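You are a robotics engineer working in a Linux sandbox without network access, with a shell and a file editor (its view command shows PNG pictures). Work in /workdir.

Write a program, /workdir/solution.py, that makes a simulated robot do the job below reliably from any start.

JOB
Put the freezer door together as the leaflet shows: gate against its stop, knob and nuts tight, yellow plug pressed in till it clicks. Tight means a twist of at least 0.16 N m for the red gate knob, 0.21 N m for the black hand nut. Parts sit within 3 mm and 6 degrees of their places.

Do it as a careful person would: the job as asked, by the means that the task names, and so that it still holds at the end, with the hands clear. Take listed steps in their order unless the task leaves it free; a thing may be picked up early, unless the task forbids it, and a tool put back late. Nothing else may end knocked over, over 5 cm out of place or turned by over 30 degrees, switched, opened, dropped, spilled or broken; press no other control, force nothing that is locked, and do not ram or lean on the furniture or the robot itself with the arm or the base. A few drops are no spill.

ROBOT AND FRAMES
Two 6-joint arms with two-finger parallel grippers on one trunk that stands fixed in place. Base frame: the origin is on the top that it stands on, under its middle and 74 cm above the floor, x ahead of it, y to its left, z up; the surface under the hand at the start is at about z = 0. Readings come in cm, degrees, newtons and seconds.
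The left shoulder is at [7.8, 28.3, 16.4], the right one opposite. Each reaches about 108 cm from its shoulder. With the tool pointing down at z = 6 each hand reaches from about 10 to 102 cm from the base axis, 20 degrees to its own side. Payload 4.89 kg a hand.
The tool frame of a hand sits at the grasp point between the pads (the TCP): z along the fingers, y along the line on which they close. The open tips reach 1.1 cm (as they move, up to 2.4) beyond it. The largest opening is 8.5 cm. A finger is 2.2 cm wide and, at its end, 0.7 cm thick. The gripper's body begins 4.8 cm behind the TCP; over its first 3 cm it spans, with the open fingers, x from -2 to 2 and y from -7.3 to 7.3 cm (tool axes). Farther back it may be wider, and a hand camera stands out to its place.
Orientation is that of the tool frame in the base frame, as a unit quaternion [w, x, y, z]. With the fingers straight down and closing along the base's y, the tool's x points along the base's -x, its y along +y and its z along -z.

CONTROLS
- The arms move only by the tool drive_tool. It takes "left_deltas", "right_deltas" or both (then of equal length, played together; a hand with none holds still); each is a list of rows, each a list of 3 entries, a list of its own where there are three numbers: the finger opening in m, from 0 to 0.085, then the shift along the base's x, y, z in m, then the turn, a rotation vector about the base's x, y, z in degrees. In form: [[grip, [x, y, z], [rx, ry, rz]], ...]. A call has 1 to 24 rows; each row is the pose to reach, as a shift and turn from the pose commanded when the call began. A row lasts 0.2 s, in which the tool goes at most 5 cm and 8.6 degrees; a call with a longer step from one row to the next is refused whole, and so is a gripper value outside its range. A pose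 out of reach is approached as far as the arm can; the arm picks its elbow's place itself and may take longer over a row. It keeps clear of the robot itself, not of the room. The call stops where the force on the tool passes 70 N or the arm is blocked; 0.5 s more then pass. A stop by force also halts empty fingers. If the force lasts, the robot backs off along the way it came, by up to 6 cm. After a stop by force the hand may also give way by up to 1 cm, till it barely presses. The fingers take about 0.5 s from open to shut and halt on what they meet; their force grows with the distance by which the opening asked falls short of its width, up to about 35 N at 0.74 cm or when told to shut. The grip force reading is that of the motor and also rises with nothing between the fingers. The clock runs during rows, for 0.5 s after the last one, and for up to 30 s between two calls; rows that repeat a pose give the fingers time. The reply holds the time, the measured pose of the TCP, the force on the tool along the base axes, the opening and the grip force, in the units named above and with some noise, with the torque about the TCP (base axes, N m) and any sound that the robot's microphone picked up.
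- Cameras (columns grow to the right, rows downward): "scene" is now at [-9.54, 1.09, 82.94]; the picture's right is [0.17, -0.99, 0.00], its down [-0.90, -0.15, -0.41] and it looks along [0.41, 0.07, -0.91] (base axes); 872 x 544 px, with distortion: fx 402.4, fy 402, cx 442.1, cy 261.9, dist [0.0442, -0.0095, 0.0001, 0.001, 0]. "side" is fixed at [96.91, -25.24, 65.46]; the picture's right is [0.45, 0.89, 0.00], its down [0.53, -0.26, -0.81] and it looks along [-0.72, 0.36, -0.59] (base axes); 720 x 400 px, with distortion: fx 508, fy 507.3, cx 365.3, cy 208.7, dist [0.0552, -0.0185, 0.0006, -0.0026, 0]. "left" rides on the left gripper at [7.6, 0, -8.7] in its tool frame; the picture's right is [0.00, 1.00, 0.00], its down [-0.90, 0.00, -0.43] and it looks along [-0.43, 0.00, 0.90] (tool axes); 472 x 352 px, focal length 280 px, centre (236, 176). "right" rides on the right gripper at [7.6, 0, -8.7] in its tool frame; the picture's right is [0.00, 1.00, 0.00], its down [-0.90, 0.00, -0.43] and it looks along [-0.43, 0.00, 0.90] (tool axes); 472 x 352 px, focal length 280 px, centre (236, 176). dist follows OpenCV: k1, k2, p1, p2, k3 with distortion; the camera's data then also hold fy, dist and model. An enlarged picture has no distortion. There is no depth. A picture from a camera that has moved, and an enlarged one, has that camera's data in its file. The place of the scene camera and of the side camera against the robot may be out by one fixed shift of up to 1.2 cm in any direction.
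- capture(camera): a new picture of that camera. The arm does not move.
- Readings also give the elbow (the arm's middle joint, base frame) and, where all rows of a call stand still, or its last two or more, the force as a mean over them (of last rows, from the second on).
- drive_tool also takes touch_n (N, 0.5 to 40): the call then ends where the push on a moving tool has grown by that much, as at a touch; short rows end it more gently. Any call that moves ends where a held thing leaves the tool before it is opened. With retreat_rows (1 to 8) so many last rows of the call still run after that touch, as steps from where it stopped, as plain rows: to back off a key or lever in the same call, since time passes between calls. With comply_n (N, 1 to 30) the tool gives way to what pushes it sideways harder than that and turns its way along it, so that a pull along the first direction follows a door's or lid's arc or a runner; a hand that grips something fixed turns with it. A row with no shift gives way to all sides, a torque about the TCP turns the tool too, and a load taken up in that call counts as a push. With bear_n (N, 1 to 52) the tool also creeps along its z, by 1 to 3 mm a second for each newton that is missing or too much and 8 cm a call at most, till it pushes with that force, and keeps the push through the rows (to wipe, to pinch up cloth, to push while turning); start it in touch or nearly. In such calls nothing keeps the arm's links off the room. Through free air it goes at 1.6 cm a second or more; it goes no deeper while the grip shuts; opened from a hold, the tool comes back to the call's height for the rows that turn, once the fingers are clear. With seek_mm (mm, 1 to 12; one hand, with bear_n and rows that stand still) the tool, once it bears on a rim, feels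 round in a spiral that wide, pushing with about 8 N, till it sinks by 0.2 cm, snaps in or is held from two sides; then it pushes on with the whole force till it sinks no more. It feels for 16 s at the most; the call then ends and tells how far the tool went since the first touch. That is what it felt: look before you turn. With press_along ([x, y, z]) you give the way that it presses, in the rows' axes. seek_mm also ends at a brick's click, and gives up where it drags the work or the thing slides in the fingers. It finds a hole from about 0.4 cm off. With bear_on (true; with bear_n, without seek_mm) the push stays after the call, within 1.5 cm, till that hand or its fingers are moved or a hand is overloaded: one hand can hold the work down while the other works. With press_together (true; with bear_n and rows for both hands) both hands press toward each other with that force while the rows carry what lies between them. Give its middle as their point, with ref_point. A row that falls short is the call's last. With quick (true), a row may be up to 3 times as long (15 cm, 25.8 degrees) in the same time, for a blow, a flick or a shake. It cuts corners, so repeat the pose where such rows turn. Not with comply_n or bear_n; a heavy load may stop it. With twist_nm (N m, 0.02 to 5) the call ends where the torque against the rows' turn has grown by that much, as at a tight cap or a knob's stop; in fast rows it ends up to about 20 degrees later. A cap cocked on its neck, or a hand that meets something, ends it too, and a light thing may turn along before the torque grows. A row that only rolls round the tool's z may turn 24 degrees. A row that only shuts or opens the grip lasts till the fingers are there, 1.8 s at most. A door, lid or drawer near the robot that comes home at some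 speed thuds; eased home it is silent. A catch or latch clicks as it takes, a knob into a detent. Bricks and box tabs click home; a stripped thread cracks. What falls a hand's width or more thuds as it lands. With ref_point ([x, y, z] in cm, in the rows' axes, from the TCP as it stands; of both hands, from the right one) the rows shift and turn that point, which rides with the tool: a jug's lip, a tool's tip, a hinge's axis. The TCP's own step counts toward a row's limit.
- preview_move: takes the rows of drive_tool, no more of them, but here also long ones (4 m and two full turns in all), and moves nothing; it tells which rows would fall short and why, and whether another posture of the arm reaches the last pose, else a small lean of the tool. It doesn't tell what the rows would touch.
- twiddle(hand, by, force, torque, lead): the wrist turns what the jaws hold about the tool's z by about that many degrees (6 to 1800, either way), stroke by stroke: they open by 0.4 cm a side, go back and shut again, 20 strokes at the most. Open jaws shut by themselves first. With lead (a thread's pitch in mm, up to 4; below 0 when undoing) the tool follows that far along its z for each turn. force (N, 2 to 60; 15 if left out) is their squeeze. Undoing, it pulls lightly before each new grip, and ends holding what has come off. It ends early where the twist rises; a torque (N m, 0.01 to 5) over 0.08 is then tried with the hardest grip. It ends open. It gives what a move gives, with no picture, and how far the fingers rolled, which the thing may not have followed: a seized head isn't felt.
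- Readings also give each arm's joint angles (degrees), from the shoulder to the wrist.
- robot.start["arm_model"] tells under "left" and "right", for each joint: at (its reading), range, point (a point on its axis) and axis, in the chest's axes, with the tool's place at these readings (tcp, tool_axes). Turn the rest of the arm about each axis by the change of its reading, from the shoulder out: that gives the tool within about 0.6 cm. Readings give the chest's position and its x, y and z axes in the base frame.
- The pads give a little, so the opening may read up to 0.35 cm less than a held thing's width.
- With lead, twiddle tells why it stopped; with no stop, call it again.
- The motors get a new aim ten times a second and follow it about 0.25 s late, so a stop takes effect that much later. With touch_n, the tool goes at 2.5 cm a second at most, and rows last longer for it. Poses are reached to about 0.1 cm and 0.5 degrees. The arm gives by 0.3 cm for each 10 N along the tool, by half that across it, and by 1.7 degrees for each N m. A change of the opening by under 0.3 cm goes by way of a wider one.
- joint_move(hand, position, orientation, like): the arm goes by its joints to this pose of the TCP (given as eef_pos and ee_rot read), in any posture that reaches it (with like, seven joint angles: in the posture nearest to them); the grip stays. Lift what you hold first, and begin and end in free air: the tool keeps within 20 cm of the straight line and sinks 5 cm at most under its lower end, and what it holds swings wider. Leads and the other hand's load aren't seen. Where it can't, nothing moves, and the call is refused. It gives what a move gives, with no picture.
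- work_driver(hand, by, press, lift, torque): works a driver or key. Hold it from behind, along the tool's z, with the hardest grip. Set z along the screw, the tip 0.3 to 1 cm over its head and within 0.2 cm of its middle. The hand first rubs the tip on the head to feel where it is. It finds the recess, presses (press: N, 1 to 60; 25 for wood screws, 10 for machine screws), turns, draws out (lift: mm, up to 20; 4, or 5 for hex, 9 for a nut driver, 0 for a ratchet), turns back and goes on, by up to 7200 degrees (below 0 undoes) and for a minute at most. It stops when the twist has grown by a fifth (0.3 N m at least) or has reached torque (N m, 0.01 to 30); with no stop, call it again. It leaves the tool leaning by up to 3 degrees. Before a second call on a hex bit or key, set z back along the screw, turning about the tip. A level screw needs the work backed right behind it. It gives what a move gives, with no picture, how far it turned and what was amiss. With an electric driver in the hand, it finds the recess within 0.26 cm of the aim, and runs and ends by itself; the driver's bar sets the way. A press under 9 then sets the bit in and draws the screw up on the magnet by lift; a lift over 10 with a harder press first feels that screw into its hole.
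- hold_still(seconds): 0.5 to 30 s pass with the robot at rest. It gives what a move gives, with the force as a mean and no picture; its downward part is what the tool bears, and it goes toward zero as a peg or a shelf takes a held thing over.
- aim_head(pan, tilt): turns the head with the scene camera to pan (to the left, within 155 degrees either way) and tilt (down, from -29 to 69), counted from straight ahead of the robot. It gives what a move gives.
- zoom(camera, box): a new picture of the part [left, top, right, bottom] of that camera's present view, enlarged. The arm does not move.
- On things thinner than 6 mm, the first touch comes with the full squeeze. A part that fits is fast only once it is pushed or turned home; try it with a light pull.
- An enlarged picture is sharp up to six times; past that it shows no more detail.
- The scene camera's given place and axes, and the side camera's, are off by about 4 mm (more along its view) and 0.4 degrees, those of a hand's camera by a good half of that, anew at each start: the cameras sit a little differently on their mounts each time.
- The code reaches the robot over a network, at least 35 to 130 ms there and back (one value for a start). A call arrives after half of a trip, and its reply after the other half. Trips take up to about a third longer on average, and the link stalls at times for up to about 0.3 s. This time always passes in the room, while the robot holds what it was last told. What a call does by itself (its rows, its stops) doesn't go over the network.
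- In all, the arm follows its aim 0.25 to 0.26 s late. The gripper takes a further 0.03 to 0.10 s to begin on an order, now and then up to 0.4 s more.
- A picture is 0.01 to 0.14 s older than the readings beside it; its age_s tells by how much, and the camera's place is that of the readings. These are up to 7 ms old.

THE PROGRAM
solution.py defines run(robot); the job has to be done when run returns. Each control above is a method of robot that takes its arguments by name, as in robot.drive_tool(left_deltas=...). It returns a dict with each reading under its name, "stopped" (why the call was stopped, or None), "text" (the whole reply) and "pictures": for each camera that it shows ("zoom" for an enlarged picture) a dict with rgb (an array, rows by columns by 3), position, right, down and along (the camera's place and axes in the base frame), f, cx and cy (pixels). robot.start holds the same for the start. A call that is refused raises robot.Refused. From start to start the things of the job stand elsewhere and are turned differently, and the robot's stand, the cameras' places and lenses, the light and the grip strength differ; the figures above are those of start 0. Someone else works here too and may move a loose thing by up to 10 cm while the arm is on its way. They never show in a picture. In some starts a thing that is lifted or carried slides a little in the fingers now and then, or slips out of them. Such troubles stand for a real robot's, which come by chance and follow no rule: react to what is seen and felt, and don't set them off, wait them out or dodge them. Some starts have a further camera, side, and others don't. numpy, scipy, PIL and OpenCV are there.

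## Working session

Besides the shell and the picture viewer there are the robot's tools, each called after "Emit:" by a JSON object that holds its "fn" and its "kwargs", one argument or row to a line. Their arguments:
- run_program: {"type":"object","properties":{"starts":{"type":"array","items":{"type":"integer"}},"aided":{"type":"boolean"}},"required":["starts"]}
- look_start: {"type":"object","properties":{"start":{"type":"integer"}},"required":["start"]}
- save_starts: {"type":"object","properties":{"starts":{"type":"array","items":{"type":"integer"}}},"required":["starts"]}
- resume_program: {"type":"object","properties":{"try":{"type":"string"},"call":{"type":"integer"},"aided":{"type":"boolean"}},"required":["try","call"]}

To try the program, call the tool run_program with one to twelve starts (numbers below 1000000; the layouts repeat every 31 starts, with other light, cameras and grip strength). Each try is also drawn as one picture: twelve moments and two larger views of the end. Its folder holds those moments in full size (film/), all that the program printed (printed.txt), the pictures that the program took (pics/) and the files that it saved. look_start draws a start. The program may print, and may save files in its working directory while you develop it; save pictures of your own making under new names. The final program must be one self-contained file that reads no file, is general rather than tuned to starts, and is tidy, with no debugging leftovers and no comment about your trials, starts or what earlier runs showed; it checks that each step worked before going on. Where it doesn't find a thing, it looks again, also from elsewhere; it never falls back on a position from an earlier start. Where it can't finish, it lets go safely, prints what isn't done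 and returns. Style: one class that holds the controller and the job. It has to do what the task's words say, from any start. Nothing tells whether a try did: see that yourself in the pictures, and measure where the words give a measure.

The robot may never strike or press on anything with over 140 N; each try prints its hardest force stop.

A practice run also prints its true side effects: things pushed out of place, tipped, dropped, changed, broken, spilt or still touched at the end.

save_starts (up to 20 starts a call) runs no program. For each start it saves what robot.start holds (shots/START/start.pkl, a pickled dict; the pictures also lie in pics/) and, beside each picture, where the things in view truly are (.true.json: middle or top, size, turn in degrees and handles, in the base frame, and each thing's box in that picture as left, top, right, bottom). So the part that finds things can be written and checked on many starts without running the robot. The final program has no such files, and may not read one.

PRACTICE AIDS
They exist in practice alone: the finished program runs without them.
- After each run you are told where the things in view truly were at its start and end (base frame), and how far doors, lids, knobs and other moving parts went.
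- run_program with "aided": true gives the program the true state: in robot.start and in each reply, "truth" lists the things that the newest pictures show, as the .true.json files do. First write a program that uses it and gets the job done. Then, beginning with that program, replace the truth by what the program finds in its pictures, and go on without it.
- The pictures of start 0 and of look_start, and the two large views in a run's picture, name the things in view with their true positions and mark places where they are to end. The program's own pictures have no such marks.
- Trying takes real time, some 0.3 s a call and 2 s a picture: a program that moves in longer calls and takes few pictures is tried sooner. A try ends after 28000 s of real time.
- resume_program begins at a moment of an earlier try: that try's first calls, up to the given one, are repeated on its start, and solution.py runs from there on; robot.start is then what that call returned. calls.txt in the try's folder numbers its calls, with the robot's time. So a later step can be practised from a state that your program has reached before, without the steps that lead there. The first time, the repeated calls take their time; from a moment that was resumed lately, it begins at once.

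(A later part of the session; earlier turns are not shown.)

```bash
cd /workdir && cat src/07_pictures*
```

```text
# ---------------------------------------------------------------------- pictures

# The mark in a picture's mask for the edges of a known thing; a pixel that is wholly blocked has 255.
KNOWN_EDGE = 100


def new_picture(rgb, pose, f, centre):
    """blocked marks the pixels that show the robot, something that is known already, or nothing."""
    return Record(rgb=rgb, pose=pose, f=f, centre=centre, blocked=np.zeros(rgb.shape[:2], np.uint8))


def camera_pose(shot):
    return frame(shot["position"], np.array([shot["right"], shot["down"], shot["along"]]).T)


def optical_centre(shot):
    return np.array([shot["cx"], shot["cy"]]) - 0.5


def project(picture, points):
    seen = place(inv(picture.pose), points)
    return picture.centre + picture.f * seen[..., :2] / np.maximum(seen[..., 2:], 1.0)


def ground(picture, pixels, height):
    """Where the rays through these pixels meet a level plane."""
    rays = np.c_[(pixels - picture.centre) / picture.f, np.ones(len(pixels))] @ picture.pose[:3, :3].T
    eye = picture.pose[:3, 3]
    return eye + rays * (height - eye[2]) / np.minimum(rays[:, 2:], -1e-3)


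def sample(image, pixels, outside=0):
    pixels = np.clip(pixels, -9.0, 9000.0).astype(np.float32)
    return cv2.remap(image, pixels[..., 0], pixels[..., 1], cv2.INTER_LINEAR, borderValue=outside)


def cover(picture, points):
    """Marks the hull of these points as blocked."""
    points = points[place(inv(picture.pose), points)[:, 2] > 1.5]
    if len(points) > 2:
        hull = cv2.convexHull(np.clip(project(picture, points), -20000, 20000).round().astype(np.int32))
        cv2.fillConvexPoly(picture.blocked, hull, 255)


def cover_spheres(picture, spheres):
    ball = unit(np.array([way for way in product((-1.0, 0.0, 1.0), repeat=3) if any(way)]))
    for sphere in spheres:
        if norm(sphere[:3] - picture.pose[:3, 3]) > 2.0 * sphere[3] + 4.0:
            cover(picture, sphere[:3] + 1.15 * sphere[3] * ball)


def without(picture, things, margin=0.15):
    """A copy of the picture in which these things are blocked."""
    picture = changed(picture, blocked=picture.blocked.copy())
    for thing in things:
        body = SHAPES[thing.kind]
        cover(picture, place(thing.pose, body.cloud + margin * unit(body.cloud - body.middle)))
    return picture


def without_edges(picture, things):
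    """A copy of the picture in which the edges of these things don't count, but their colour does."""
    edges = np.zeros_like(picture.blocked)
    for thing in things:
        for pixel in edge_pixels(picture, SHAPES[thing.kind], thing.pose)[1].round().astype(int).tolist():
            cv2.circle(edges, pixel, 2, KNOWN_EDGE, -1)
    return changed(picture, blocked=np.maximum(picture.blocked, edges))


def tone(rgb):
    return np.log(rgb.astype(np.float32) + 10.0)


def mat_tone(picture):
    """The colour of the mat, which is the bluest thing in view."""
    tones = tone(picture.rgb[::6, ::6][picture.blocked[::6, ::6] == 0])
    warmth = tones[:, 0] - tones[:, 2]
    return np.median(tones[warmth <= np.percentile(warmth, 20)], 0)


def ramp(value, low, high):
    return np.clip((value - low) / (high - low), 0.0, 1.0)


def colours(rgb, mat):
    """How much each pixel looks like the mat, or like a red, a yellow or a plain part."""
    red, green, blue = np.moveaxis(tone(rgb) - mat, -1, 0)
    maps = {"red": ramp(red - green, 0.6, 0.9), "yellow": ramp(green - blue, 0.6, 0.9),
            "mat": ramp(red - blue, 0.32, 0.14)}
    maps["plain"] = (1.0 - maps["mat"]) * (1.0 - np.maximum(maps["red"], maps["yellow"]))
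    return maps


def crop(picture, middle, radius, half):
    """What lies within a radius of a point, as a square picture that reaches half so many pixels from its middle."""
    seen = place(inv(picture.pose), middle)
    span = int(np.clip(2 * radius * picture.f * norm(seen) / max(seen[2], 1.0) ** 2, 8, 1500))
    corner, scale = np.round(project(picture, middle) - span / 2), 2 * half / span
    rgb, blocked = (cv2.resize(cv2.warpAffine(image, np.c_[np.eye(2), -corner], (span, span), borderValue=outside),
                               (2 * half, 2 * half), interpolation=cv2.INTER_AREA if scale < 1 else cv2.INTER_LINEAR)
                    for image, outside in ((picture.rgb, 0), (picture.blocked, 255)))
    return Record(rgb=rgb, blocked=blocked, pose=picture.pose, f=picture.f * scale,
                  centre=(picture.centre - corner + 0.5) * scale - 0.5)


def evidence(picture, mat, colour):
    """Maps of how well each pixel fits an edge in eight directions, a part's colour, and the mat."""
    tones = cv2.GaussianBlur(tone(picture.rgb), (0, 0), 0.6)
    dx, dy = cv2.Sobel(tones, -1, 1, 0, scale=0.125), cv2.Sobel(tones, -1, 0, 1, scale=0.125)
    total = (dx * dx + dy * dy).sum(2) + 0.03 ** 2
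    maps = [(((dx * np.cos(angle) + dy * np.sin(angle)) ** 2).sum(2) / total) ** 3
            for angle in np.arange(8) * np.pi / 8]
    shades = colours(picture.rgb, mat)
    limit, unseen = np.array([[0] * 8 + [KNOWN_EDGE] * 2, [0.35] * 8 + [0.5, 0.7]])[:, :, None, None]
    return np.where(picture.blocked > limit, unseen, maps + [shades[colour], shades["mat"]]).astype(np.float32)


def edge_pixels(picture, body, pose):
    """A shape's visible edge points, their pixels, and the edges' normals in the picture."""
    index = outline(body, place(inv(pose), picture.pose[:3, 3]))
    pixels = project(picture, place(pose, body.points[index]))
    along = unit(project(picture, place(pose, body.points[index] + 0.01 * body.tangents[index])) - pixels)
    return body.points[index], pixels, along[:, ::-1] * [1.0, -1.0]


def template(picture, body, pose):
    """Where a shape puts edges, colour and bare mat in a picture, each as rows of (map, y, x).

    Only faces that look upward count for colour, since upright steel mirrors the mat.
    """
    _, pixels, normals = edge_pixels(picture, body, pose)
    direction = np.round(np.arctan2(normals[:, 1], normals[:, 0]) * 8 / np.pi) % 8
    corners, facing = place(pose, body.corners), body.normals @ pose[:3, :3].T
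    front = np.flatnonzero(((corners[:, 0] - picture.pose[:3, 3]) * facing).sum(1) < 0)
    front = front[np.argsort(corners[front, :, 2].max(1) + corners[front, :, 2].mean(1))]
    label = np.zeros(picture.blocked.shape, np.uint8)
    faces = (project(picture, corners[front]) * 16).astype(np.int32)
    for face, upward in zip(faces, (facing[front, 2] > 0.4).tolist()):
        cv2.fillConvexPoly(label, face, 1 + upward, shift=4)
    away = cv2.distanceTransform((label == 0).astype(np.uint8), cv2.DIST_L2, 3)
    groups = [np.c_[direction, np.clip(pixels[:, ::-1].round(), 0, len(label) - 1)].astype(int),
              np.insert(np.argwhere(label == (2 if (label == 2).any() else label.max())), 0, 8, 1),
              np.insert(np.argwhere((away > 1.5) & (away < 5.0)), 0, 9, 1)]
    return [group[np.linspace(0, len(group) - 1, min(len(group), 150)).astype(int)] for group in groups]


def scorer(picture, kind, middle, shifts, detail, on_mat):
    """A function that rates a pose of a part near this middle, for each of these shifts, by what the picture shows."""
    body = SHAPES[kind]
    pitch = body.radius / detail
    slack = int(np.ceil(norm(shifts, axis=1).max() / pitch))
    view = crop(picture, middle, 1.25 * body.radius + slack * pitch, int(1.25 * detail) + slack)
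    maps = np.pad(evidence(view, picture.mat, PARTS[kind].colour), ((0, 0), (slack, slack), (slack, slack)), "edge")
    moved = project(view, middle + shifts) - project(view, middle)
    moved = np.clip(moved, -slack, slack).round().astype(int)[:, ::-1] + slack
    low, high = moved.min(0), moved.max(0) + 1
    windows = sliding_window_view(maps[:, low[0]:, low[1]:], high - low, (1, 2))

    def rate(pose):
        groups = template(view, body, pose)[:3 if on_mat else 2]
        if not all(len(group) for group in groups):
            return np.zeros(len(shifts))
        means = [windows[tuple(group.T)].mean(0) ** power for group, power in zip(groups, (1.0, 0.5, 1.0))]
        return np.prod(means, 0)[tuple((moved - low).T)]

    return rate


def match(pictures, kind, poses, reach, detail=22, rise=None):
    """Tries a part in poses with one middle, shifted by up to reach over the bench and up to rise above or below.

    Gives the best score and pose. Without a rise, the part is taken to lie on the mat.
    """
    pitch = SHAPES[kind].radius / detail
    counts = np.ceil(np.array([reach, reach, (rise or 0.0) / 2]) / pitch).astype(int)
    shifts = (np.indices(2 * counts + 1).reshape(3, -1).T - counts) * pitch * [1.0, 1.0, 2.0]
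    shifts = shifts[norm(shifts[:, :2], axis=1) <= reach + pitch]
    scorers = [scorer(picture, kind, place(poses[0], SHAPES[kind].middle), shifts, detail, rise is None)
               for picture in pictures]
    best = Record(kind=kind, score=0.0, pose=poses[0], on_mat=rise is None)
    for pose in poses:
        scores = np.mean([rate(pose) for rate in scorers], 0)
        if scores.max() > best.score:
            best.score, best.pose = float(scores.max()), frame(shifts[scores.argmax()]) @ pose
    return best


# ---------------------------------------------------------------------- fitting shapes to edges

def nearest_edges(picture, pixels, normals, reach):
    """For each pixel, the offset along its normal to an edge within reach, whether it is clear, and whether in view."""
    offsets = np.linspace(-1.0, 1.0, 41) * (reach + 2.0)
    across, along = normals[:, None, None], (normals[:, ::-1] * [1.0, -1.0])[:, None, None]
    grid = pixels[:, None, None] + offsets[:, None, None] * across + np.linspace(-2.0, 2.0, 3)[:, None] * along
    grid = grid.reshape(len(pixels), -1, 2)
    profile = np.sqrt(sample(picture.rgb, grid).astype(np.float32) + 20.0).reshape(len(pixels), -1, 3, 3).mean(2)
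    pitch = offsets[1] - offsets[0]
    slope = gaussian_filter1d(profile, max(0.8, reach / 8) / pitch, 1, order=1, mode="nearest") / pitch
    strength = np.abs(slope[..., 0] - slope[..., 2]) + 0.5 * norm(slope, axis=2)
    peaks = (strength[:, 1:-1] >= strength[:, :-2]) & (strength[:, 1:-1] >= strength[:, 2:])
    best = (peaks * np.sqrt(strength[:, 1:-1]) * np.exp(-0.7 * (offsets[1:-1] / reach) ** 2)).argmax(1) + 1
    before, top, after = (strength[np.arange(len(best)), best + shift] for shift in (-1, 0, 1))
    found = offsets[best] + pitch * np.clip((before - after) / (2 * (before - 2 * top + after) - 1e-9), -1.0, 1.0)
    free = sample(picture.blocked, grid[:, 1::6], 255).max(1) == 0
    return found, free & (top * max(0.8, reach / 8) > 0.08) & (np.abs(found) < reach), free


def nudge(change):
    return frame(change[:3], spin(change[3:]))


def fit(pictures, kind, pose, freedom, reaches=(0.5, 0.25, 0.12, 0.07), mount_freedom=np.zeros(6)):
    """Fits a shape's edges to the pictures.

    freedom is the doubt about its pose (three shifts, three turns) along the base's axes, and mount_freedom that about
    the camera's. Gives the pose, the camera's correction, and the shares of the edges that are in view and that agree.
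    """
    body, doubt, change = SHAPES[kind], np.r_[freedom, mount_freedom], np.zeros(12)
    pivot, fitted = frame(place(pose, body.middle)), pose
    for reach in np.repeat(reaches, 2):
        slopes, errors, visible = [], [], []
        for picture in pictures:
            picture = changed(picture, pose=picture.pose @ nudge(change[6:]))
            points, pixels, normals = edge_pixels(picture, body, fitted)
            seen = place(inv(picture.pose) @ fitted, points)
            scale = picture.f / norm(place(inv(picture.pose), pivot[:3, 3]))
            offsets, good, free = nearest_edges(picture, pixels, normals, max(reach * scale, 1.8))
            pull = np.c_[normals, -(normals * seen[:, :2]).sum(1) / seen[:, 2]] * picture.f / seen[:, 2:] / scale
            outer, arm = pull @ picture.pose[:3, :3].T, place(fitted, points) - pivot[:3, 3]
            slope = np.c_[outer, np.radians(np.cross(arm, outer)), -pull, -np.radians(np.cross(seen, pull))]
            slopes.append(slope[good] * doubt)
            errors.append(offsets[good] / scale)
            visible.append(free)
        slopes, errors, visible = np.vstack(slopes), np.concatenate(errors), np.concatenate(visible)
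        spread, step = max(0.45 * reach, 0.8 / scale), np.zeros(12)
        for _ in range(4):
            weights = 0.3 / (spread ** 2 + (errors - slopes @ step) ** 2) ** 2 * spread ** 2
            step = np.linalg.solve((slopes.T * weights) @ slopes + np.eye(12),
                                   (slopes.T * weights) @ errors - change / np.maximum(doubt, 1e-9))
        change = change + step * doubt
        fitted = pivot @ nudge(change[:6]) @ inv(pivot) @ pose
    agree = (np.abs(errors - slopes @ step) < max(0.05, 1.0 / scale)).sum() / max(visible.sum(), 1)
    return Record(kind=kind, pose=fitted, mount=nudge(change[6:]), seen=visible.mean(), agree=agree)


# ---------------------------------------------------------------------- searching pictures

def turned_about(pose, kind, turns):
    """A part's pose, turned about its middle by each of these rotations."""
    middle = place(pose, SHAPES[kind].middle)
    return frame(middle, turns) @ frame(-middle) @ pose


def flipped(pose, kind):
    return turned_about(pose, kind, spin(180.0 * pose[:3, 0]))


def like(pose, kind, other):
    """Of the poses in which a part looks the same, the one that is turned most like another."""
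    relative, period = inv(pose) @ other, PARTS[kind].period
    turn = yaw_of(relative) * (tilt_of(relative) < 20.0)
    return pose @ frame(axes=about_z(turn - wrap(turn, period) if period else turn))


def within(offset, tolerance):
    """Whether a part was seen, and stands upright so near its seat."""
    return offset is not None and norm(offset[:3, 3]) < tolerance and tilt_of(offset) < 7.0


def resting(kind, tilt):
    """A part's pose on the bench when it has tipped over so far about its x axis."""
    pose = frame(axes=spin([tilt, 0.0, 0.0]))
    return raised(pose, -bottom_of(kind, pose)) if tilt else pose


def yaws(kind, tilt, step):
    """The turns about the vertical, in such steps, that make a part with this tilt look different."""
    return about_z(np.arange(0.0, 360.0 if tilt % 180.0 else max(PARTS[kind].period, 1.0), step))


def cell_size(kind):
    return np.clip(1.2 * SHAPES[kind].radius, 3.0, 10.0)


def inside(points, low, high):
    return ((points[..., :2] > low) & (points[..., :2] < high)).all(-1)


def seeds(picture, kind, height, low, high):
    """Places at this height, between two corners, where there is enough of a part's colour for it to be there."""
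    body, thin = SHAPES[kind], max(int(picture.f / picture.pose[2, 3] / 6), 1)
    shade = colours(picture.rgb[::thin, ::thin], picture.mat)[PARTS[kind].colour]
    pixels = np.argwhere((shade > 0.5) & (picture.blocked[::thin, ::thin] == 0))[:, ::-1] * thin
    points = ground(picture, pixels, height)
    points = points[inside(points, low, high)]
    cells = np.floor(points[:, :2] / cell_size(kind))
    _, cell, counts = np.unique(cells, axis=0, return_inverse=True, return_counts=True)
    middles = np.stack([np.bincount(cell.ravel(), along) / counts for along in points.T], 1)
    areas = counts * (thin * norm(middles - picture.pose[:3, 3], axis=1) / picture.f) ** 2
    return middles[areas > 0.05 * body.radius ** 2]


def distinct(guesses, count):
    """The best of these guesses, no two of them at the same place."""
    kept = []
    for guess in sorted(guesses, key=lambda guess: -guess.score):
        if all(norm(middle_of(guess) - middle_of(other)) > 0.6 * SHAPES[guess.kind].radius for other in kept):
            kept.append(guess)
    return kept[:count]


def settle(picture, guess, tilt):
    """A guess at a part on the bench, refined and rated anew."""
    kind, radius = guess.kind, SHAPES[guess.kind].radius
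    pose = match([picture], kind, turned_about(guess.pose, kind, yaws(kind, tilt, 6.0)), 0.25 * radius, 26).pose
    pixel = norm(middle_of(guess) - picture.pose[:3, 3]) / picture.f
    pose = fit([picture], kind, pose, LEVEL, np.maximum(np.sqrt(radius) * np.array([0.2, 0.1, 0.05]), 1.5 * pixel)).pose
    score = match([picture], kind, [pose], 0.0, 36).score * (0.9 if tilt else 1.0)
    return Record(kind=kind, pose=pose, score=score, on_mat=True)


def candidates(picture, kind, low, high, tilts=(0.0,)):
    """The likeliest poses of a part on the bench between two corners, the best first."""
    found = []
    for tilt in tilts:
        rest = Record(kind=kind, pose=resting(kind, tilt))
        poses, middle = turned_about(rest.pose, kind, yaws(kind, tilt, 15.0)), middle_of(rest)
        rough = [match([picture], kind, frame(seed - middle) @ poses, 0.9 * cell_size(kind) + 1.0, 14)
                 for seed in seeds(picture, kind, middle[2], low, high)]
        rough = [guess for guess in rough if inside(middle_of(guess), low, high)]
        found += [settle(picture, guess, tilt) for guess in distinct(rough, 6)]
    return distinct(found, 6)


def headroom(kind, pose, plate):
    """How far a part is above the plate or the bench."""
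    cloud = place(pose, SHAPES[kind].cloud)
    return (cloud[:, 2] - PLATE_TOP * (norm((cloud - plate[:3, 3])[:, :2], axis=1) < 11.5)).min()


def polish(pictures, kind, pose, plate):
    """Shakes a rough pose, ever more finely, into what several pictures show, and keeps it out of the plate."""
    radius, random = SHAPES[kind].radius, np.random.default_rng(0)
    for spread, detail in ((22.0, 12), (13.0, 16), (8.0, 20), (4.0, 24)):
        pitch, detail = min(radius, 3.0) / detail, int(detail * max(radius / 3.0, 1.0))
        turns = spin(np.vstack([np.zeros(3), spread * min(3.0 / radius, 1.0) * random.normal(size=(60, 3))]))
        poses = [raised(shaken, max(4.0 * pitch - 0.4 - headroom(kind, shaken, plate), 0.0))
                 for shaken in turned_about(pose, kind, turns)]
        pose = match(pictures, kind, poses, 4.0 * pitch, detail, 3.9 * pitch).pose
    pose = fit(pictures, kind, pose, (0.5, 0.5, 0.5, 8.0, 8.0, 8.0), (0.3, 0.2, 0.12)).pose
    if kind in REVERSIBLE and tilt_of(pose) > 90.0:
        pose = flipped(pose, kind)
    if not PARTS[kind].period:
        pose = pose @ frame(axes=about_z(np.degrees(np.arctan2(-pose[2, 0], pose[2, 1]))))
    return match(pictures, kind, [pose], 0.0, 28, 0.0)


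def is_borne(part, plate, points, slack):
    """Whether a part rests on the bench, on the plate or on these points, and has not sunk into the plate."""
    cloud, lowest = place(part.pose, SHAPES[part.kind].cloud[::5]), headroom(part.kind, part.pose, plate)
    return lowest > -0.4 - slack and min(lowest, norm(cloud[:, None] - points, axis=2).min()) < slack


def on_plate(pictures, kind, plate, seat, points):
    """The likeliest poses of a part that lies by its seat or anyhow among these points of the door, the best first."""
    body, is_round = SHAPES[kind], PARTS[kind].period < 90.0
    tilts = np.arange(0.0, 181.0, 30.0) if is_round else PARTS[kind].tilts
    turns = np.concatenate([yaws(kind, tilt, 24.0 if is_round else 15.0) @ spin([tilt, 0.0, 0.0]) for tilt in tilts])
    thickness, rough = np.ptp(body.cloud, axis=0).min(), []
    for x, y in product(np.arange(-12.0, 13.0, 6.0), repeat=2):
        cell = place(plate, np.array([x, y, 0.0]))
        low = thickness / 2 + PLATE_TOP * (np.hypot(x, y) < 9.0)
        high = min(points[norm((points - cell)[:, :2], axis=1) < 6.0, 2].max(initial=0.0), 5.0) + min(body.radius, 2.5)
        pose = frame(cell + (low + high) / 2 * UP - body.middle)
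        detail = int(max(12, 3.0 * body.radius))
        rough.append(match(pictures, kind, turned_about(pose, kind, turns), 4.3, detail, abs(high - low) / 2))
    poses = [guess.pose for guess in distinct([guess for guess in rough if is_borne(guess, plate, points, 2.0)], 6)]
    if is_round and kind not in REVERSIBLE:
        poses += [flipped(pose, kind) for pose in poses]
    guesses = [polish(pictures, kind, pose, plate) for pose in [*poses, plate @ seat]]
    return distinct([guess for guess in guesses if is_borne(guess, plate, points, 0.5)], 5)


def mat_lookup(picture):
    """A function that tells for points in space how much the picture shows mat there, or NaN if it can't be seen."""
    shown = np.where(picture.blocked > 0, np.nan, colours(picture.rgb, picture.mat)["mat"])
    shown = np.pad(shown, 1, constant_values=np.nan)

    def look_up(points):
        cells = np.clip(project(picture, points)[..., ::-1] + 1.5, 0, np.array(shown.shape) - 1).astype(int)
        return shown[cells[..., 0], cells[..., 1]]

    return look_up


def find_leaflet(pictures):
    """The pose of the leaflet, which faces the robot: the mat ends along its foot and the lower parts of its sides."""
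    lookups, best = [mat_lookup(picture) for picture in pictures], np.array([20.0, 0.0, 0.0])
    rim = [(0.0, y, -1.0, 0.0) for y in np.linspace(-18.0, 18.0, 8)]
    rim += [(x, side * LEAFLET_HALF_WIDTH, 0.0, side) for side, x in product((1.0, -1.0), np.linspace(3.0, 12.0, 6))]
    rim, outward = np.moveaxis(np.array(rim).reshape(-1, 2, 2) @ spin([0.0, -LEAFLET_SLOPE, 0.0])[:, :2].T, 1, 0)
    for counts, pitch in (((17, 17, 22), 3.0), ((5, 5, 5), 1.0), ((5, 5, 5), 0.4)):
        grid = best + np.array(list(product(*(range(-count, count + 1) for count in counts)))) * pitch * [1.0, 1.0, 2.7]
        grid = grid[np.abs(wrap(grid[:, 2] - np.degrees(np.arctan2(grid[:, 1], grid[:, 0])))) < 75.0]
        scores = 0.0
        for on_mat in lookups:
            outer, inner, deep = (on_mat((rim + way * outward) @ about_z(-grid[:, 2]) + grid[:, None] * [1, 1, 0])
                                  for way in (1.2 * pitch, -1.2 * pitch, -10.0))
            scores = scores + (np.nan_to_num(outer - inner) - np.nan_to_num(deep)).mean(1)
        best = grid[scores.argmax()]
    return frame(best * [1, 1, 0], about_z(best[2]))


def bench_ends(picture):
    """How far the bench reaches to the right and to the left."""
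    x, y = np.meshgrid(np.arange(10.0, 50.0), np.arange(OWN_ROOM - 4.0, 90.0), indexing="ij")
    on_mat, ends = mat_lookup(picture), []
    for side in (-1.0, 1.0):
        shown = on_mat(np.stack([x, side * y, 0.0 * x], 2))
        bench = (shown > 0.5).sum(0) > np.maximum((shown < 0.5).sum(0), 3)
        ends.append(side * max(y[0, np.argmin(np.r_[bench[:-1], False])], OWN_ROOM))
    return np.array(ends)
```

```bash
cd /workdir && cat src/25_grasp* src/30_look* src/05_shapes* dev.py
```

```text
    # ------------------------------------------------------------------ choice of grips

    def door(self):
        """The plate and the parts that are fitted to it."""
        parts = [Record(kind=part.kind, pose=self.plate @ part.pose) for part in self.fitted]
        return [Record(kind="plate", pose=self.plate)] + parts

    def things(self):
        """All that is known to stand on the bench."""
        return self.door() + [part for part in self.loose if part.on_mat]

    def others(self, part):
        return [thing for thing in self.things()
                if part is None or thing.kind != part.kind or distance(thing.pose, part.pose) > 1.0]

    def obstacles(self, but=None):
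        return points_of(self.others(but))

    @staticmethod
    def above(tool):
        """The pose over this one from which the hand comes down, and to which it goes up again."""
        return raised(tool, np.maximum(FREE_HEIGHT + 5.5 - tool[..., 2, 3], 4.0))

    def ease(self, hand, tools, openings, points):
        """Rates tool poses by the room round the arm and the fingers; below zero a pose can't be used."""
        postures = postures_of(hand, np.concatenate([tools, self.above(tools)]))
        arm = self.clearance(hand, postures).reshape(2, -1).min(0)
        for balk in self.balked:
            alike = ((tools * balk.pose)[:, :3, :3].sum(1) > [0.7, 0.7, 0.99]).all(1)
            arm[alike & (norm((tools - balk.pose)[:, :2, 3], axis=1) < 3.0) & (balk.hand == hand)] = -9.0
        fingers = [min(hand_gap(tool, opening, points) for opening in openings) if room > 0.0 else 0.0
                   for tool, room in zip(tools, arm)]
        room = np.minimum(np.minimum(arm, 3.0) - 0.3, 3.0 * np.array(fingers) - 0.3)
        return room * (1.0 - np.abs(postures[:len(tools), 3]) / 600.0)

    def usable(self, hand, tool):
        """Whether the hand can go down to this pose, with the other arm out of the way."""
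        return len(self.making_way(hand, postures_of(hand, np.array([tool, self.above(tool)])))) > 0

    def seating(self, step, way, least=0.0):
        """The best pose of the tool for seating a part that lies so in the hand, or None."""
        turns = frame(axes=about_z(PARTS[step.kind].turns))
        tools = self.plate @ raised(step.seat, step.release - step.seat[2, 3]) @ turns @ inv(way.grip)
        eases = self.ease(way.hand, tools, (way.hold.width, way.hold.width + RELEASE), self.obstacles())
        return next((tools[best] for best in np.argsort(-eases)
                     if eases[best] > least and self.usable(way.hand, tools[best])), None)

    def grasps(self, part, holds, leans=(0.0,), least=0.0):
        """The ways in which a part can be taken, the easiest first."""
        ways, points = [], self.obstacles(but=part)
        for hand, hold, lean in product(HANDS, holds, leans):
            way = take(part, hold, lean)
            if way is not None and hand_gap(inv(way.grip), hold.opening, SHAPES[part.kind].cloud) > 0.05:
                ease = self.ease(hand, way.tool[None], (hold.width, hold.opening), points)[0]
                habit = 0.01 * SIDE[hand] * part.pose[1, 3] - 0.02 * abs(lean)
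                way.hand, way.rating = hand, ease + habit - 3.0 * way.skew - 0.12 * tilt_of(righted(way))
                if ease > least:
                    ways.append(way)
        return (way for way in sorted(ways, key=lambda way: -way.rating) if self.usable(way.hand, way.tool))

    def direct_grasp(self, step, part):
        """A grip with which the part can be both picked up and seated."""
        ways = self.grasps(part, PARTS[part.kind].holds)
        return next((way for way in ways if self.seating(step, way) is not None), None)

    def free_places(self, kind, near, but=None):
        """Spots on the bench with room all round for this part, the nearest first."""
        spots = np.array(list(product(np.arange(18.0, 48.0, 3.0), np.arange(-45.0, 46.0, 3.0), [0.0])))
        room = self.leaflet_gap(np.c_[spots, np.full(len(spots), 3.0)][:, None])
        for thing in self.others(but):
            room = np.minimum(room, norm(spots - thing.pose[:3, 3] * [1, 1, 0], axis=1) - SHAPES[thing.kind].radius)
        spots = spots[room > SHAPES[kind].radius + 2.0]
        return spots[np.argsort(norm(spots - near, axis=1))]

    def stopovers(self, way, part=None):
        """Yields poses on the bench in which a part so held can be set down."""
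        points, rest = self.obstacles(but=part), righted(way)
        for spot in self.free_places(way.kind, way.tool[:3, 3], but=part)[:80:2]:
            poses = frame(spot, about_z(AROUND)) @ rest
            tools = poses @ inv(way.grip)
            eases = self.ease(way.hand, tools, (way.hold.width, way.hold.opening), points)
            for best in np.argsort(-eases)[:3]:
                if eases[best] > min(1.5, 0.5 * eases.max()) > 0.1 and self.usable(way.hand, tools[best]):
                    yield poses[best]

    def stopover(self, step, way, part=None):
        """A pose in which a part can be set down and then be taken with a grip that seats it, or None."""
        return next((pose for pose in self.stopovers(way, part)
                     if self.direct_grasp(step, upright(way.kind, pose)) is not None), None)

    def plan(self, step, part):
        """A grip for a part, or None. Unless it is direct, the part must be set down on the way and taken anew."""
        way = self.direct_grasp(step, part) if part.on_mat and tilt_of(part.pose) < 10.0 else None
        if way is not None:
            way.direct = True
            return way
        for least in (0.0, -0.9):
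            for way in islice(self.grasps(part, PARTS[part.kind].holds + PARTS[part.kind].shifts, LEANS, least), 12):
                if self.stopover(step, way, part) is not None:
                    way.direct = False
                    return way
        return None

    # ------------------------------------------------------------------ taking pictures

    def zoom(self, camera, box):
        return self.call("zoom", camera=camera, box=[float(edge) for edge in box])["pictures"]["zoom"]

    def mosaic(self, camera, count):
        """A camera's whole view, put together from enlarged pictures, so many to a side."""
        plain = self.robot.start["pictures"][camera]
        size, centre = np.array(plain["rgb"].shape[1::-1]), np.array([plain["cx"], plain["cy"]])
        canvas = np.zeros((*(count * size[::-1]), 3), np.uint8)
        picture = new_picture(canvas, None, count * plain["f"], count * centre - 0.5)
        picture.blocked[:] = 255
        for corner in product(range(count), repeat=2):
            low = np.array(corner) * size * 0.96 / count
            tile = self.zoom(camera, [*low, *(low + (0.04 + 0.96 / count) * size)])
            scale = picture.f / tile["f"]
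            warp = np.c_[scale * np.eye(2), picture.centre - scale * optical_centre(tile)]
            covered = cv2.warpAffine(np.full(tile["rgb"].shape[:2], 255, np.uint8), warp, tuple(count * size)) == 255
            picture.rgb[covered] = cv2.warpAffine(tile["rgb"], warp, tuple(count * size))[covered]
            picture.blocked[covered] = 0
            picture.pose = camera_pose(tile)
        return picture

    def scene_picture(self):
        """The scene camera's enlarged view, with the camera's place corrected."""
        picture = self.mosaic("scene", 3)
        picture.pose = self.scene_shift @ picture.pose
        return self.hide_robot(picture)

    def first_picture(self):
        """The scene camera's picture from the start, freed of its distortion."""
        shot = self.robot.start["pictures"]["scene"]
        f, centre = shot["f"], optical_centre(shot)
        lens, ideal = (np.r_[np.c_[np.diag([f, fy]), centre], [UP]] for fy in (shot.get("fy", f), f))
        pixels = cv2.initUndistortRectifyMap(lens, np.array(shot.get("dist", np.zeros(5))), None, ideal,
                                             shot["rgb"].shape[1::-1], cv2.CV_32FC2)[0]
        picture = new_picture(sample(shot["rgb"], pixels), camera_pose(shot), f, centre)
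        picture.blocked = sample(picture.blocked, pixels, 255)
        return self.hide_robot(picture)

    def hide_robot(self, picture, own=None):
        """Blocks the robot in a picture, of whose own hand only the fingers can show."""
        for hand in HANDS:
            arm = self.spheres(hand, self.present(hand))[0]
            cover_spheres(picture, joined(arm, ("shoulder", "upper arm") if hand == own else None)[0])
        mast = mast_spheres(self.state["head pan, tilt"][0])[0]
        cover_spheres(picture, mast[mast[:, 2] < 40.0])
        picture.mat = mat_tone(picture)
        return picture

    def hide_fingers(self, picture, hand):
        """Gives a hand's picture its pose, and blocks the fingers in it."""
        tool = self.pose(hand)
        picture.pose = tool @ self.mounts[hand]
        for box, side in product(hand_boxes(self.width(hand))[:4], (1.0, -1.0)):
            cover(picture, place(tool, np.array(list(product(*box.T))) * [1.0, side, 1.0]))
        picture.mat = mat_tone(picture)
        return picture

    def hand_picture(self, hand, middle=None, radius=None):
        """A picture by a hand's camera, enlarged to what lies within a radius of a point."""
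        plain = self.robot.start["pictures"][hand]
        size = np.array(plain["rgb"].shape[1::-1])
        half, centre = size / 2, size / 2
        if middle is not None:
            seen = place(inv(self.pose(hand) @ self.mounts[hand]), middle)
            half = half * np.clip(radius * plain["f"] / seen[2] / half[1], 0.3, 1.0)
            centre = np.clip([plain["cx"], plain["cy"]] + plain["f"] * seen[:2] / seen[2], half, size - half)
        shot = self.zoom(hand, [*(centre - half), *(centre + half)])
        return self.hide_fingers(new_picture(shot["rgb"], None, shot["f"], optical_centre(shot)), hand)

    def overview(self):
        """The scene picture with both arms out of the way."""
        for hand in HANDS:
            self.park(hand)
        return self.scene_picture()

    def look_round(self, hand):
        """Pictures of the plate from four sides."""
        over = postures_of(hand, frame(self.plate[:3, 3] + 17.0 * UP, tool_axes(0.0))[None])[0]
        views = []
        for roll, rise in ((-120.0, 0.0), (-40.0, 8.0), (40.0, 0.0), (120.0, 8.0)):
            posture = over + [0.0, 0.0, rise, roll - over[3], 0.0, 0.0]
            if len(self.making_way(hand, posture[None])):
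                self.travel(hand, tool_poses(hand, posture[None])[0], opening=None if self.load else 8.5)
                views.append(self.hide_robot(self.hand_picture(hand), hand))
        if len(views) < 3:
            raise RuntimeError(f"the {hand} hand can't look at the plate")
        return views

    def sweep(self):
        """Takes the hands over the bench, and yields a picture from each place."""
        for hand, (x, y) in product(HANDS, ((10.0, 18.0), (38.0, 18.0), (38.0, 48.0), (16.0, 60.0))):
            tools = [frame([x, y * SIDE[hand], 26.0] - 11.0 * about_z(yaw)[:, 0], tool_axes(yaw))
                     for yaw in sorted(AROUND, key=lambda yaw: abs(wrap(yaw - 120.0 * SIDE[hand])))]
            unfolded = np.array(tools)[postures_of(hand, np.array(tools))[:, 1] > 17.0]
            for tool in islice((tool for tool in unfolded if self.usable(hand, tool)), 1):
                with suppress(RuntimeError):
                    self.travel(hand, tool, opening=8.5)
                    yield self.hide_robot(self.hide_fingers(self.mosaic(hand, 2), hand), hand)

# ---------------------------------------------------------------------- shapes

def solid(rings, spacing=0.25):
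    """The faces of a body given as a closed loop of rings, and points along their edges."""
    onward = np.roll(rings, -1, 0)
    corners = np.stack([rings, np.roll(rings, -1, 1), np.roll(onward, -1, 1), onward], 2)
    normals = unit(np.cross(corners[:, :, 2] - corners[:, :, 0], corners[:, :, 3] - corners[:, :, 1]))
    starts = np.concatenate([rings, rings]).reshape(-1, 3)
    spans = np.concatenate([corners[:, :, 1], onward]).reshape(-1, 3) - starts
    sides = np.concatenate([np.stack([normals, np.roll(normals, 1, axis)], 2) for axis in (0, 1)]).reshape(-1, 2, 3)
    counts = np.ceil(norm(spans, axis=1) / spacing - 0.2).astype(int)
    edge = np.repeat(np.arange(len(counts)), counts)
    share = (np.arange(len(edge)) - np.repeat(np.cumsum(counts) - counts, counts) + 0.5) / counts[edge]
    broad = norm(np.cross(corners[:, :, 2] - corners[:, :, 0], corners[:, :, 3] - corners[:, :, 1]), axis=2) > 0.01
    return starts[edge] + share[:, None] * spans[edge], unit(spans[edge]), sides[edge], corners[broad], normals[broad]


def lathed(profile, at=(0.0, 0.0), count=24, lobes=0.0, spacing=0.25):
    """A body of revolution, from its (radius, height) profile; lobes flutes what lies beyond a radius of 1.2."""
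    radius, height = np.array(profile, float).T[:, :, None]
    angle = np.arange(count) * 2 * np.pi / count
    radius = np.maximum(radius, 0.001) - lobes * (radius > 1.2) * np.cos(6 * angle)
    x, y = at[0] + radius * np.cos(angle), at[1] + radius * np.sin(angle)
    return solid(np.stack(np.broadcast_arrays(x, y, height), 2), spacing)


def pin(x, y, radius, bottom, top, count=16):
    return lathed([(0, bottom), (radius, bottom), (radius, top), (0, top)], (x, y), count)


def block(x0, x1, y0, y1, bottom, top, corner=0.0, slope=0.0, spacing=0.25):
    """A box, with rounded upright corners or with a top that falls along y."""
    angle = np.radians(np.arange(4)[:, None] * 90.0 + (np.linspace(0, 90, 5) if corner else [0.0]))
    x = (np.array([x1 - corner, x0 + corner, x0 + corner, x1 - corner])[:, None] + corner * np.cos(angle)).ravel()
    y = (np.array([y1 - corner, y1 - corner, y0 + corner, y0 + corner])[:, None] + corner * np.sin(angle)).ravel()
    lower, upper = np.c_[x, y, bottom + 0 * x], np.c_[x, y, top - slope * (y - y0)]
    inner = [ring.mean(0) + 0.001 * (ring - ring.mean(0)) for ring in (lower, upper)]
    return solid(np.array([inner[0], lower, upper, inner[1]]), spacing)


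def shape(*solids, pose=np.eye(4)):
    """Joins solids. cloud holds all of their points, points only those that can show as an edge."""
    points, tangents, sides, corners, normals = (np.concatenate(part) @ pose[:3, :3].T for part in zip(*solids))
    points, corners = points + pose[:3, 3], corners + pose[:3, 3]
    evenness = (sides[:, 0] * sides[:, 1]).sum(1)
    bent, sharp = evenness < 0.9995, evenness < 0.6
    middle = (points.min(0) + points.max(0)) / 2
    return Record(cloud=points, points=points[bent], tangents=tangents[bent], sides=sides[bent], sharp=sharp[bent],
                  corners=corners, normals=normals, middle=middle, radius=norm(points - middle, axis=1).max())


def strip(side, inner, outer, *rest, **options):
    """A block to one side of the middle."""
    return block(*sorted([side * inner, side * outer]), *rest, **options)


# The plate's frame has its origin on the bench under the disc's middle; the lugs point along -x, the filler along +y.
STUD_X, PORT_Y, FILLER_Y, PIN_X, PIN_Y, GATE_Y, KNOB_Y = 5.3, -4.8, 8.2, 3.5, -9.8, -3.5, 3.2
PLATE_TOP = 1.7

SHAPES = {
    "plate": shape(lathed([(0, 1.69), (12.0, 1.69), (12.0, 1.7), (0, 1.7)], count=120, spacing=0.7),
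                   pin(0, PORT_Y, 2.72, 1.69, 1.75, 32), pin(0, FILLER_Y, 1.82, 1.69, 1.75, 32),
                   *both(lambda s: block(-14.31, -11.6, 4.5 * s - 1.1, 4.5 * s + 1.1, 1.65, 1.66, corner=0.7)),
                   *both(lambda s: pin(-13.2, 4.5 * s, 0.35, 1.69, 1.75, 10)),
                   *both(lambda s: strip(s, 2.97, 3.56, -8.0, 3.0, 3.12, 3.13, spacing=1.0)),
                   *both(lambda s: strip(s, 1.52, 2.97, -1.2, 3.0, 2.55, 2.56, spacing=0.7)),
                   block(-1.2, 1.2, -8.4, -8.1, 3.09, 3.1, spacing=0.7),
                   *both(lambda s: pin(STUD_X * s, PORT_Y, 0.38, 3.2, 8.0, 10)),
                   *both(lambda s: pin(PIN_X * s, PIN_Y, 0.29, 3.04, 3.05, 8))),
    "leaflet": shape(block(0.0, LEAFLET_LENGTH, -LEAFLET_HALF_WIDTH, LEAFLET_HALF_WIDTH, -0.01, 0.0, spacing=1.0),
                     pose=frame(axes=spin([0.0, -LEAFLET_SLOPE, 0.0]))),
    "seal": shape(lathed([(2.03, 0), (2.63, 0), (2.63, 1.57), (2.03, 1.57)], count=36)),
    "gate": shape(block(-2.9, 2.9, -4.6, 4.6, 0.0, 0.57, corner=0.35), block(-1.6, 1.6, 2.1, 4.3, 0.5, 2.58),
                  pin(0, KNOB_Y, 0.28, 2.5, 3.6, 12)),
    "knob": shape(lathed([(0.3, 0), (1.05, 0), (1.46, 0.9), (1.46, 1.95), (1.07, 2.75), (0.8, 2.9), (0, 2.9), (0, 1),
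                          (0.3, 1)])),
    "bar": shape(block(-6.58, 6.58, -1.09, 1.09, 0.0, 1.2, corner=0.8),
                 *both(lambda s: pin(STUD_X * s, 0, 0.476, -0.05, 1.25))),
    "spring": shape(lathed([(0.49, 0), (0.71, 0), (0.71, 1.95), (0.49, 1.95)], count=20)),
    "nut": shape(lathed([(0.435, 0), (0.75, 0), (0.75, 0.6), (1.525, 0.6), (1.525, 1.72), (0.435, 1.78)],
                        count=36, lobes=0.08)),
    "chute": shape(block(-4.41, 4.41, -0.9, 0.9, 0.0, 0.59, corner=0.6), block(-2.4, 2.4, -0.9, -0.6, 0.5, 4.97),
                   *both(lambda s: strip(s, 2.1, 2.4, -0.6, 0.9, 0.5, 4.9, slope=0.73)),
                   *both(lambda s: pin(PIN_X * s, 0, 0.36, -0.05, 0.64, 12))),
    "neck": shape(lathed([(1.5, 0), (1.75, 0), (1.75, 0.63), (2.14, 0.63), (2.14, 4.83), (1.92, 4.83), (1.92, 1.0),
                          (1.5, 0.9)], count=36)),
    "plug": shape(lathed([(0, 0), (1.6, 0), (1.85, 0.7), (2.4, 0.7), (2.4, 1.07), (0.9, 1.07), (0.9, 2.62), (0, 2.65)],
                         count=36)),
}


def hand_boxes(opening):
    """Boxes (low and high corner, tool frame) over the hand's +y half: pad, backing, knuckle, palm, wrist, camera."""
    tip, half = tip_reach(opening), opening / 2
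    return np.array([[[-1.1, half, tip - 3.8], [1.1, half + 0.7, tip]],
                     [[-1.1, half, tip - 4.4], [1.1, half + 1.4, tip - 0.7]],
                     [[-1.8, half + 0.1, tip - 6.5], [1.8, half + 3.1, tip - 4.2]],
                     [[-2.0, 0.0, -8.5], [2.0, 6.2 + 0.13 * opening, -4.8]],
                     [[-6.3, 0.0, -24.0], [4.1, 6.5, -7.5]],
                     [[2.0, 0.0, -14.0], [9.6, 2.2, -7.3]]])


def hand_gap(tool, opening, points):
    """The least distance from these points to the hand."""
    local = place(inv(tool), points)
    local = np.c_[local[:, 0], np.abs(local[:, 1]), local[:, 2]][norm(local, axis=1) < 16.0]
    boxes = hand_boxes(opening)[:, :, None]
    beyond = np.maximum(boxes[:, 0] - local, local - boxes[:, 1])
    return (norm(np.maximum(beyond, 0.0), axis=2) + np.minimum(beyond.max(2), 0.0)).min(initial=9.0)


def outline(body, eye):
    """Which of a shape's edge points show as edges from the eye, both in the shape's frame."""
    facing = np.einsum("ijk,ik->ij", body.sides, eye - body.points) > 0
    edges = np.flatnonzero((facing[:, 0] != facing[:, 1]) | (body.sharp & facing[:, 0]))
    front = (body.normals * (eye - body.corners[:, 0])).sum(1) > 0
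    rays, normals = body.corners[front] - eye, body.normals[front]
    sight = body.points[edges] - eye
    covered = (sight @ np.cross(rays, np.roll(rays, -1, 1)).transpose(1, 2, 0) < 0).all(0)
    behind = sight @ normals.T - (rays[:, 0] * normals).sum(1) < -0.03
    return edges[~(covered & behind).any(1)]



import time, pickle, re, builtins
LOG = open('log.txt', 'w')
def print(*a, **k): builtins.print(*a, **k, file=LOG, flush=True)
np.set_printoptions(precision=2, suppress=True, linewidth=170)
def true_pose(t):
    k=t['name'].split()[-1]; c=np.array([*t['centre'][:2],0.])
    if k=='plate': return k,frame(c+about_z(t['yaw'])@[1.2,0,0],about_z(t['yaw']))
    if k=='leaflet': a=t['yaw']+90; return k,frame(c-9.65*about_z(a)[:,0],about_z(a))
    return k,frame(c+UP*t['foot_top_z'][0],about_z(t['yaw']))
class Dev(DoorAssembler):
    show = False
    count = 0
    tag = ''
    calibrated = False
    def __init__(self, robot):
        super().__init__(robot); self.truth = {}; self.t0 = time.time(); self.learn(robot.start); self.ncalls = 0
    def learn(self, r):
        T = r.get('truth') or []
        for name in {t['name'] for t in T}:
            new = [t for t in T if t['name'] == name]
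            old = [t for t in self.truth.get(name, []) if all(norm(np.subtract(t['centre'], n['centre'])) > 1.5 for n in new)]
            self.truth[name] = (new + old)[:2 if name.endswith(('nut', 'spring')) else 1]
    def truths(self): return [t for v in self.truth.values() for t in v]
    def call(self, control, **k):
        self.ncalls += 1
        load, self.load = self.load, None
        try: r = super().call(control, **k)
        finally: self.load = load
        self.learn(r)
        if control == 'preview_move' and 'fall short' in r['text']: print('   PREVIEW', r['text'][:260].replace('\n', ' '))
        if 'left_eef_pos' in r:
            h = k.get('hand') or ('left' if 'left_deltas' in k else 'right')
            self.last = h
            extra = [l for l in r['text'].split('\n') if l and not l.startswith(('left_', 'right_', 'chest', 'head pan', 'time_s')) and 'joints allow' not in l and 'so far' not in l]
            extra = re.sub(r'; the commanded pose[^|]*| \((left|right) hand\)', '', ' | '.join(extra))[:300]
            if self.show or 'short' in extra or (extra and not any(o in k for o in ('touch_n', 'seek_mm', 'twist_nm'))):
                print('  ', self.ncalls, control[:5], h[0], {a: b for a, b in k.items() if 'deltas' not in a and a != 'hand'} or '', 't%.0f' % r['time_s'], r[h+'_eef_pos'], 'yaw%.1f' % yaw_of(self.pose(h)), 'F', r[h+'_force'], 'M', r[h+'_moment'], 'w', r[h+'_gripper_width'], r[h+'_gripper_force'], extra)
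            self.check_load()
        return r
    def keep(self, picture, cam, **more):
        self.count += 1; name = 'p%03d_%s_%s' % (self.count, cam, self.tag)
        cv2.imwrite(name + '.jpg', picture.rgb[:, :, ::-1], [cv2.IMWRITE_JPEG_QUALITY, 96, cv2.IMWRITE_JPEG_SAMPLING_FACTOR, cv2.IMWRITE_JPEG_SAMPLING_FACTOR_444])
        d = {k: v for k, v in vars(picture).items() if k not in ('rgb', 'layers', 'blocked')}
        pickle.dump(dict(d, blocked=cv2.imencode('.png', picture.blocked)[1], cam=cam, tag=self.tag, truth=self.truths(), call=self.ncalls, tools={h: self.pose(h) for h in HANDS}, widths={h: self.width(h) for h in HANDS}, mounts=dict(self.mounts), plate=self.plate, fitted=self.fitted, load=self.load, **more), open(name + '.pkl', 'wb'))
        picture.name = name
        return picture
    def scene_picture(self): return self.keep(super().scene_picture(), 'scene')
    def hand_picture(self, hand, *a, **k): return self.keep(super().hand_picture(hand, *a, **k), hand)
    def believe(self):
        self.loose = []
        for t in self.truths():
            k, P = true_pose(t)
            if k == 'plate': self.plate = P
            elif k == 'leaflet': self.leaflet = P
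            elif k != 'carton': self.loose.append(Record(kind=k, pose=P, on_mat=True))
    def near_truth(self, kind, pose):
        c = place(pose, SHAPES[kind].cloud); m = (c.min(0) + c.max(0)) / 2 if tilt_of(pose) > 8 else place(pose, SHAPES[kind].middle); T = [t for t in self.truths() if t['name'].endswith(kind)]
        if not T: return 'no truth'
        t = min(T, key=lambda t: norm(t['centre'] - m))
        return 'err%s yaw%.0f tilt%s' % (m - t['centre'], wrap(yaw_of(pose) - t['yaw'], PARTS[kind].period) if PARTS[kind].period else 0, t['tilt'])
    def trace(self, what, *a):
        pre = '%4d %-7s' % (self.ncalls, what)
        if what == 'look': print(pre, 's%.2f a%.2f v%.2f' % (a[0].score, a[1].agree, a[1].seen), a[1].pose[:2, 3], self.near_truth(a[1].kind, a[1].pose))
        elif what == 'plate': print(pre, 'a%.2f v%.2f' % (a[0].agree, a[0].seen), 'moved', (a[0].pose - self.plate)[:2, 3], '%.2f' % wrap(yaw_of(a[0].pose) - yaw_of(self.plate)))
        elif what == 'load':
            m = SHAPES[self.load.kind].middle
            if len(a) > 1: pre += ' [z %.2f a%.2f]' % ((a[1].pose - self.load.grip)[2, 3], a[1].agree)
            print(pre, 'a%.2f v%.2f' % (a[0].agree, a[0].seen), 'd', place(a[0].pose, m) - place(self.load.grip, m), rotvec(a[0].pose[:3, :3] @ self.load.grip[:3, :3].T), 'w', self.width(self.load.hand), self.near_truth(self.load.kind, self.held().pose))
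        elif what == 'gripped': h = self.load.hand; print(pre, 'a%.2f' % a[0].agree, (inv(self.pose(h)) @ a[0].pose - self.load.grip)[:3, 3], 'g%.0f' % self.state[h + '_gripper_force'], self.near_truth(self.load.kind, self.held().pose))
        elif what == 'dropped':
            print(pre, self.load.kind, 'at', self.held().pose[:3, 3], 'plate', self.plate[:2, 3])
        elif what == 'noted':
            if self.calibrated or a[0].score < .45: print(pre, a[0].kind, 's%.2f' % a[0].score, middle_of(a[0]), 'tilt%.0f' % tilt_of(a[0].pose), 'mat' if a[0].on_mat else 'plate', self.near_truth(a[0].kind, a[0].pose))
        elif what == 'calib': print(pre, 'a%.2f' % a[0].agree, a[0].mount[:3, 3])
        elif what == 'seated':
            st, r, n = a; seat = self.plate @ st.seat; print(pre, st.name, n, 's%.2f a%.2f v%.2f' % (r.score, r.agree, r.seen), (inv(seat) @ r.pose)[:3, 3], 'tilt%.1f' % tilt_of(r.pose))
        elif what == 'TROUBLE':
            print(pre, repr(a[0]), '' if isinstance(a[0], RuntimeError) else __import__('traceback').format_exc())
        elif what == 'lifted':
            self.tag = self.load.kind + '_' + what; p = self.hand_picture(self.load.hand); self.tag = self.load.kind
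        elif what in ('touched', 'sought'): print(pre, (inv(self.plate @ a[0].seat) @ self.held().pose)[:3, 3], 'z%.2f' % self.held().pose[2, 3], self.force(self.load.hand), *[str(r['stopped'])[28:110] for r in a[1:]])
        elif what == 'pushed': print(pre, (inv(self.plate) @ self.pose(a[0]))[:3, 3])
        elif what == 'stroke':
            h = self.last; print('(%.0f F%.0f g%.0f M%.2f)' % (a[0], norm(self.force(h)), self.state[h + '_gripper_force'], self.twist(h)), end=' ')
        elif what == 'twists': print(pre, np.array(a[0]))
        elif what == 'inspect':
            st, p = a; seat = self.plate @ st.seat
            print(pre, st.name, self.near_truth(st.kind, seat), self.heard, 't%.0f real%.0f' % (self.state['time_s'], time.time() - self.t0))
        else: print(pre, *a)
    def balk(self, hand, pose, reason):
        print('   BALK', reason, pose[:3, 3], 'at', self.pose(hand)[:3, 3], self.force(hand), re.sub(r'(left_|right_|chest|head pan|time_s).*\n?', '', self.state['text'])[:200]); super().balk(hand, pose, reason)
    def survey(self):
        super().survey(); self.calibrated = True; print('survey ends', self.ends, 'shift', self.scene_shift[:2, 3], [(q.kind, round(q.score, 2)) for q in self.loose if q.score < .45], [k for k in SEARCH_ORDER if self.missing(k)],
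            [(q.kind, q.pose[:2, 3]) for q in self.loose if min([distance(q.pose, true_pose(t)[1]) for t in self.truths() if t['name'].endswith(q.kind)], default=0) > 1.5])
    def assemble(self, step):
        self.tag = step.kind; return super().assemble(step)
    def pick(self, way, part):
        print('%4d PICK' % self.ncalls, part.kind, way.hand, 'lean%.0f' % way.lean, 'w%.1f' % way.hold.width, 'tilt%.0f' % tilt_of(part.pose), '' if way.direct else 'shift'); return super().pick(way, part)
    def take_hold(self, way, part):
        ok = super().take_hold(way, part); h = way.hand
        if not ok:
            print('   NOHOLD', part.kind, 'left', (self.pose(h) - way.tool)[:3, 3], 'w', self.width(h), 'want', way.hold.width, 'F', self.force(h), 'M', self.state[h + '_moment'], self.near_truth(part.kind, part.pose))
            self.tag = part.kind + '_nohold'; self.hand_picture(h); self.tag = part.kind
        return ok
```

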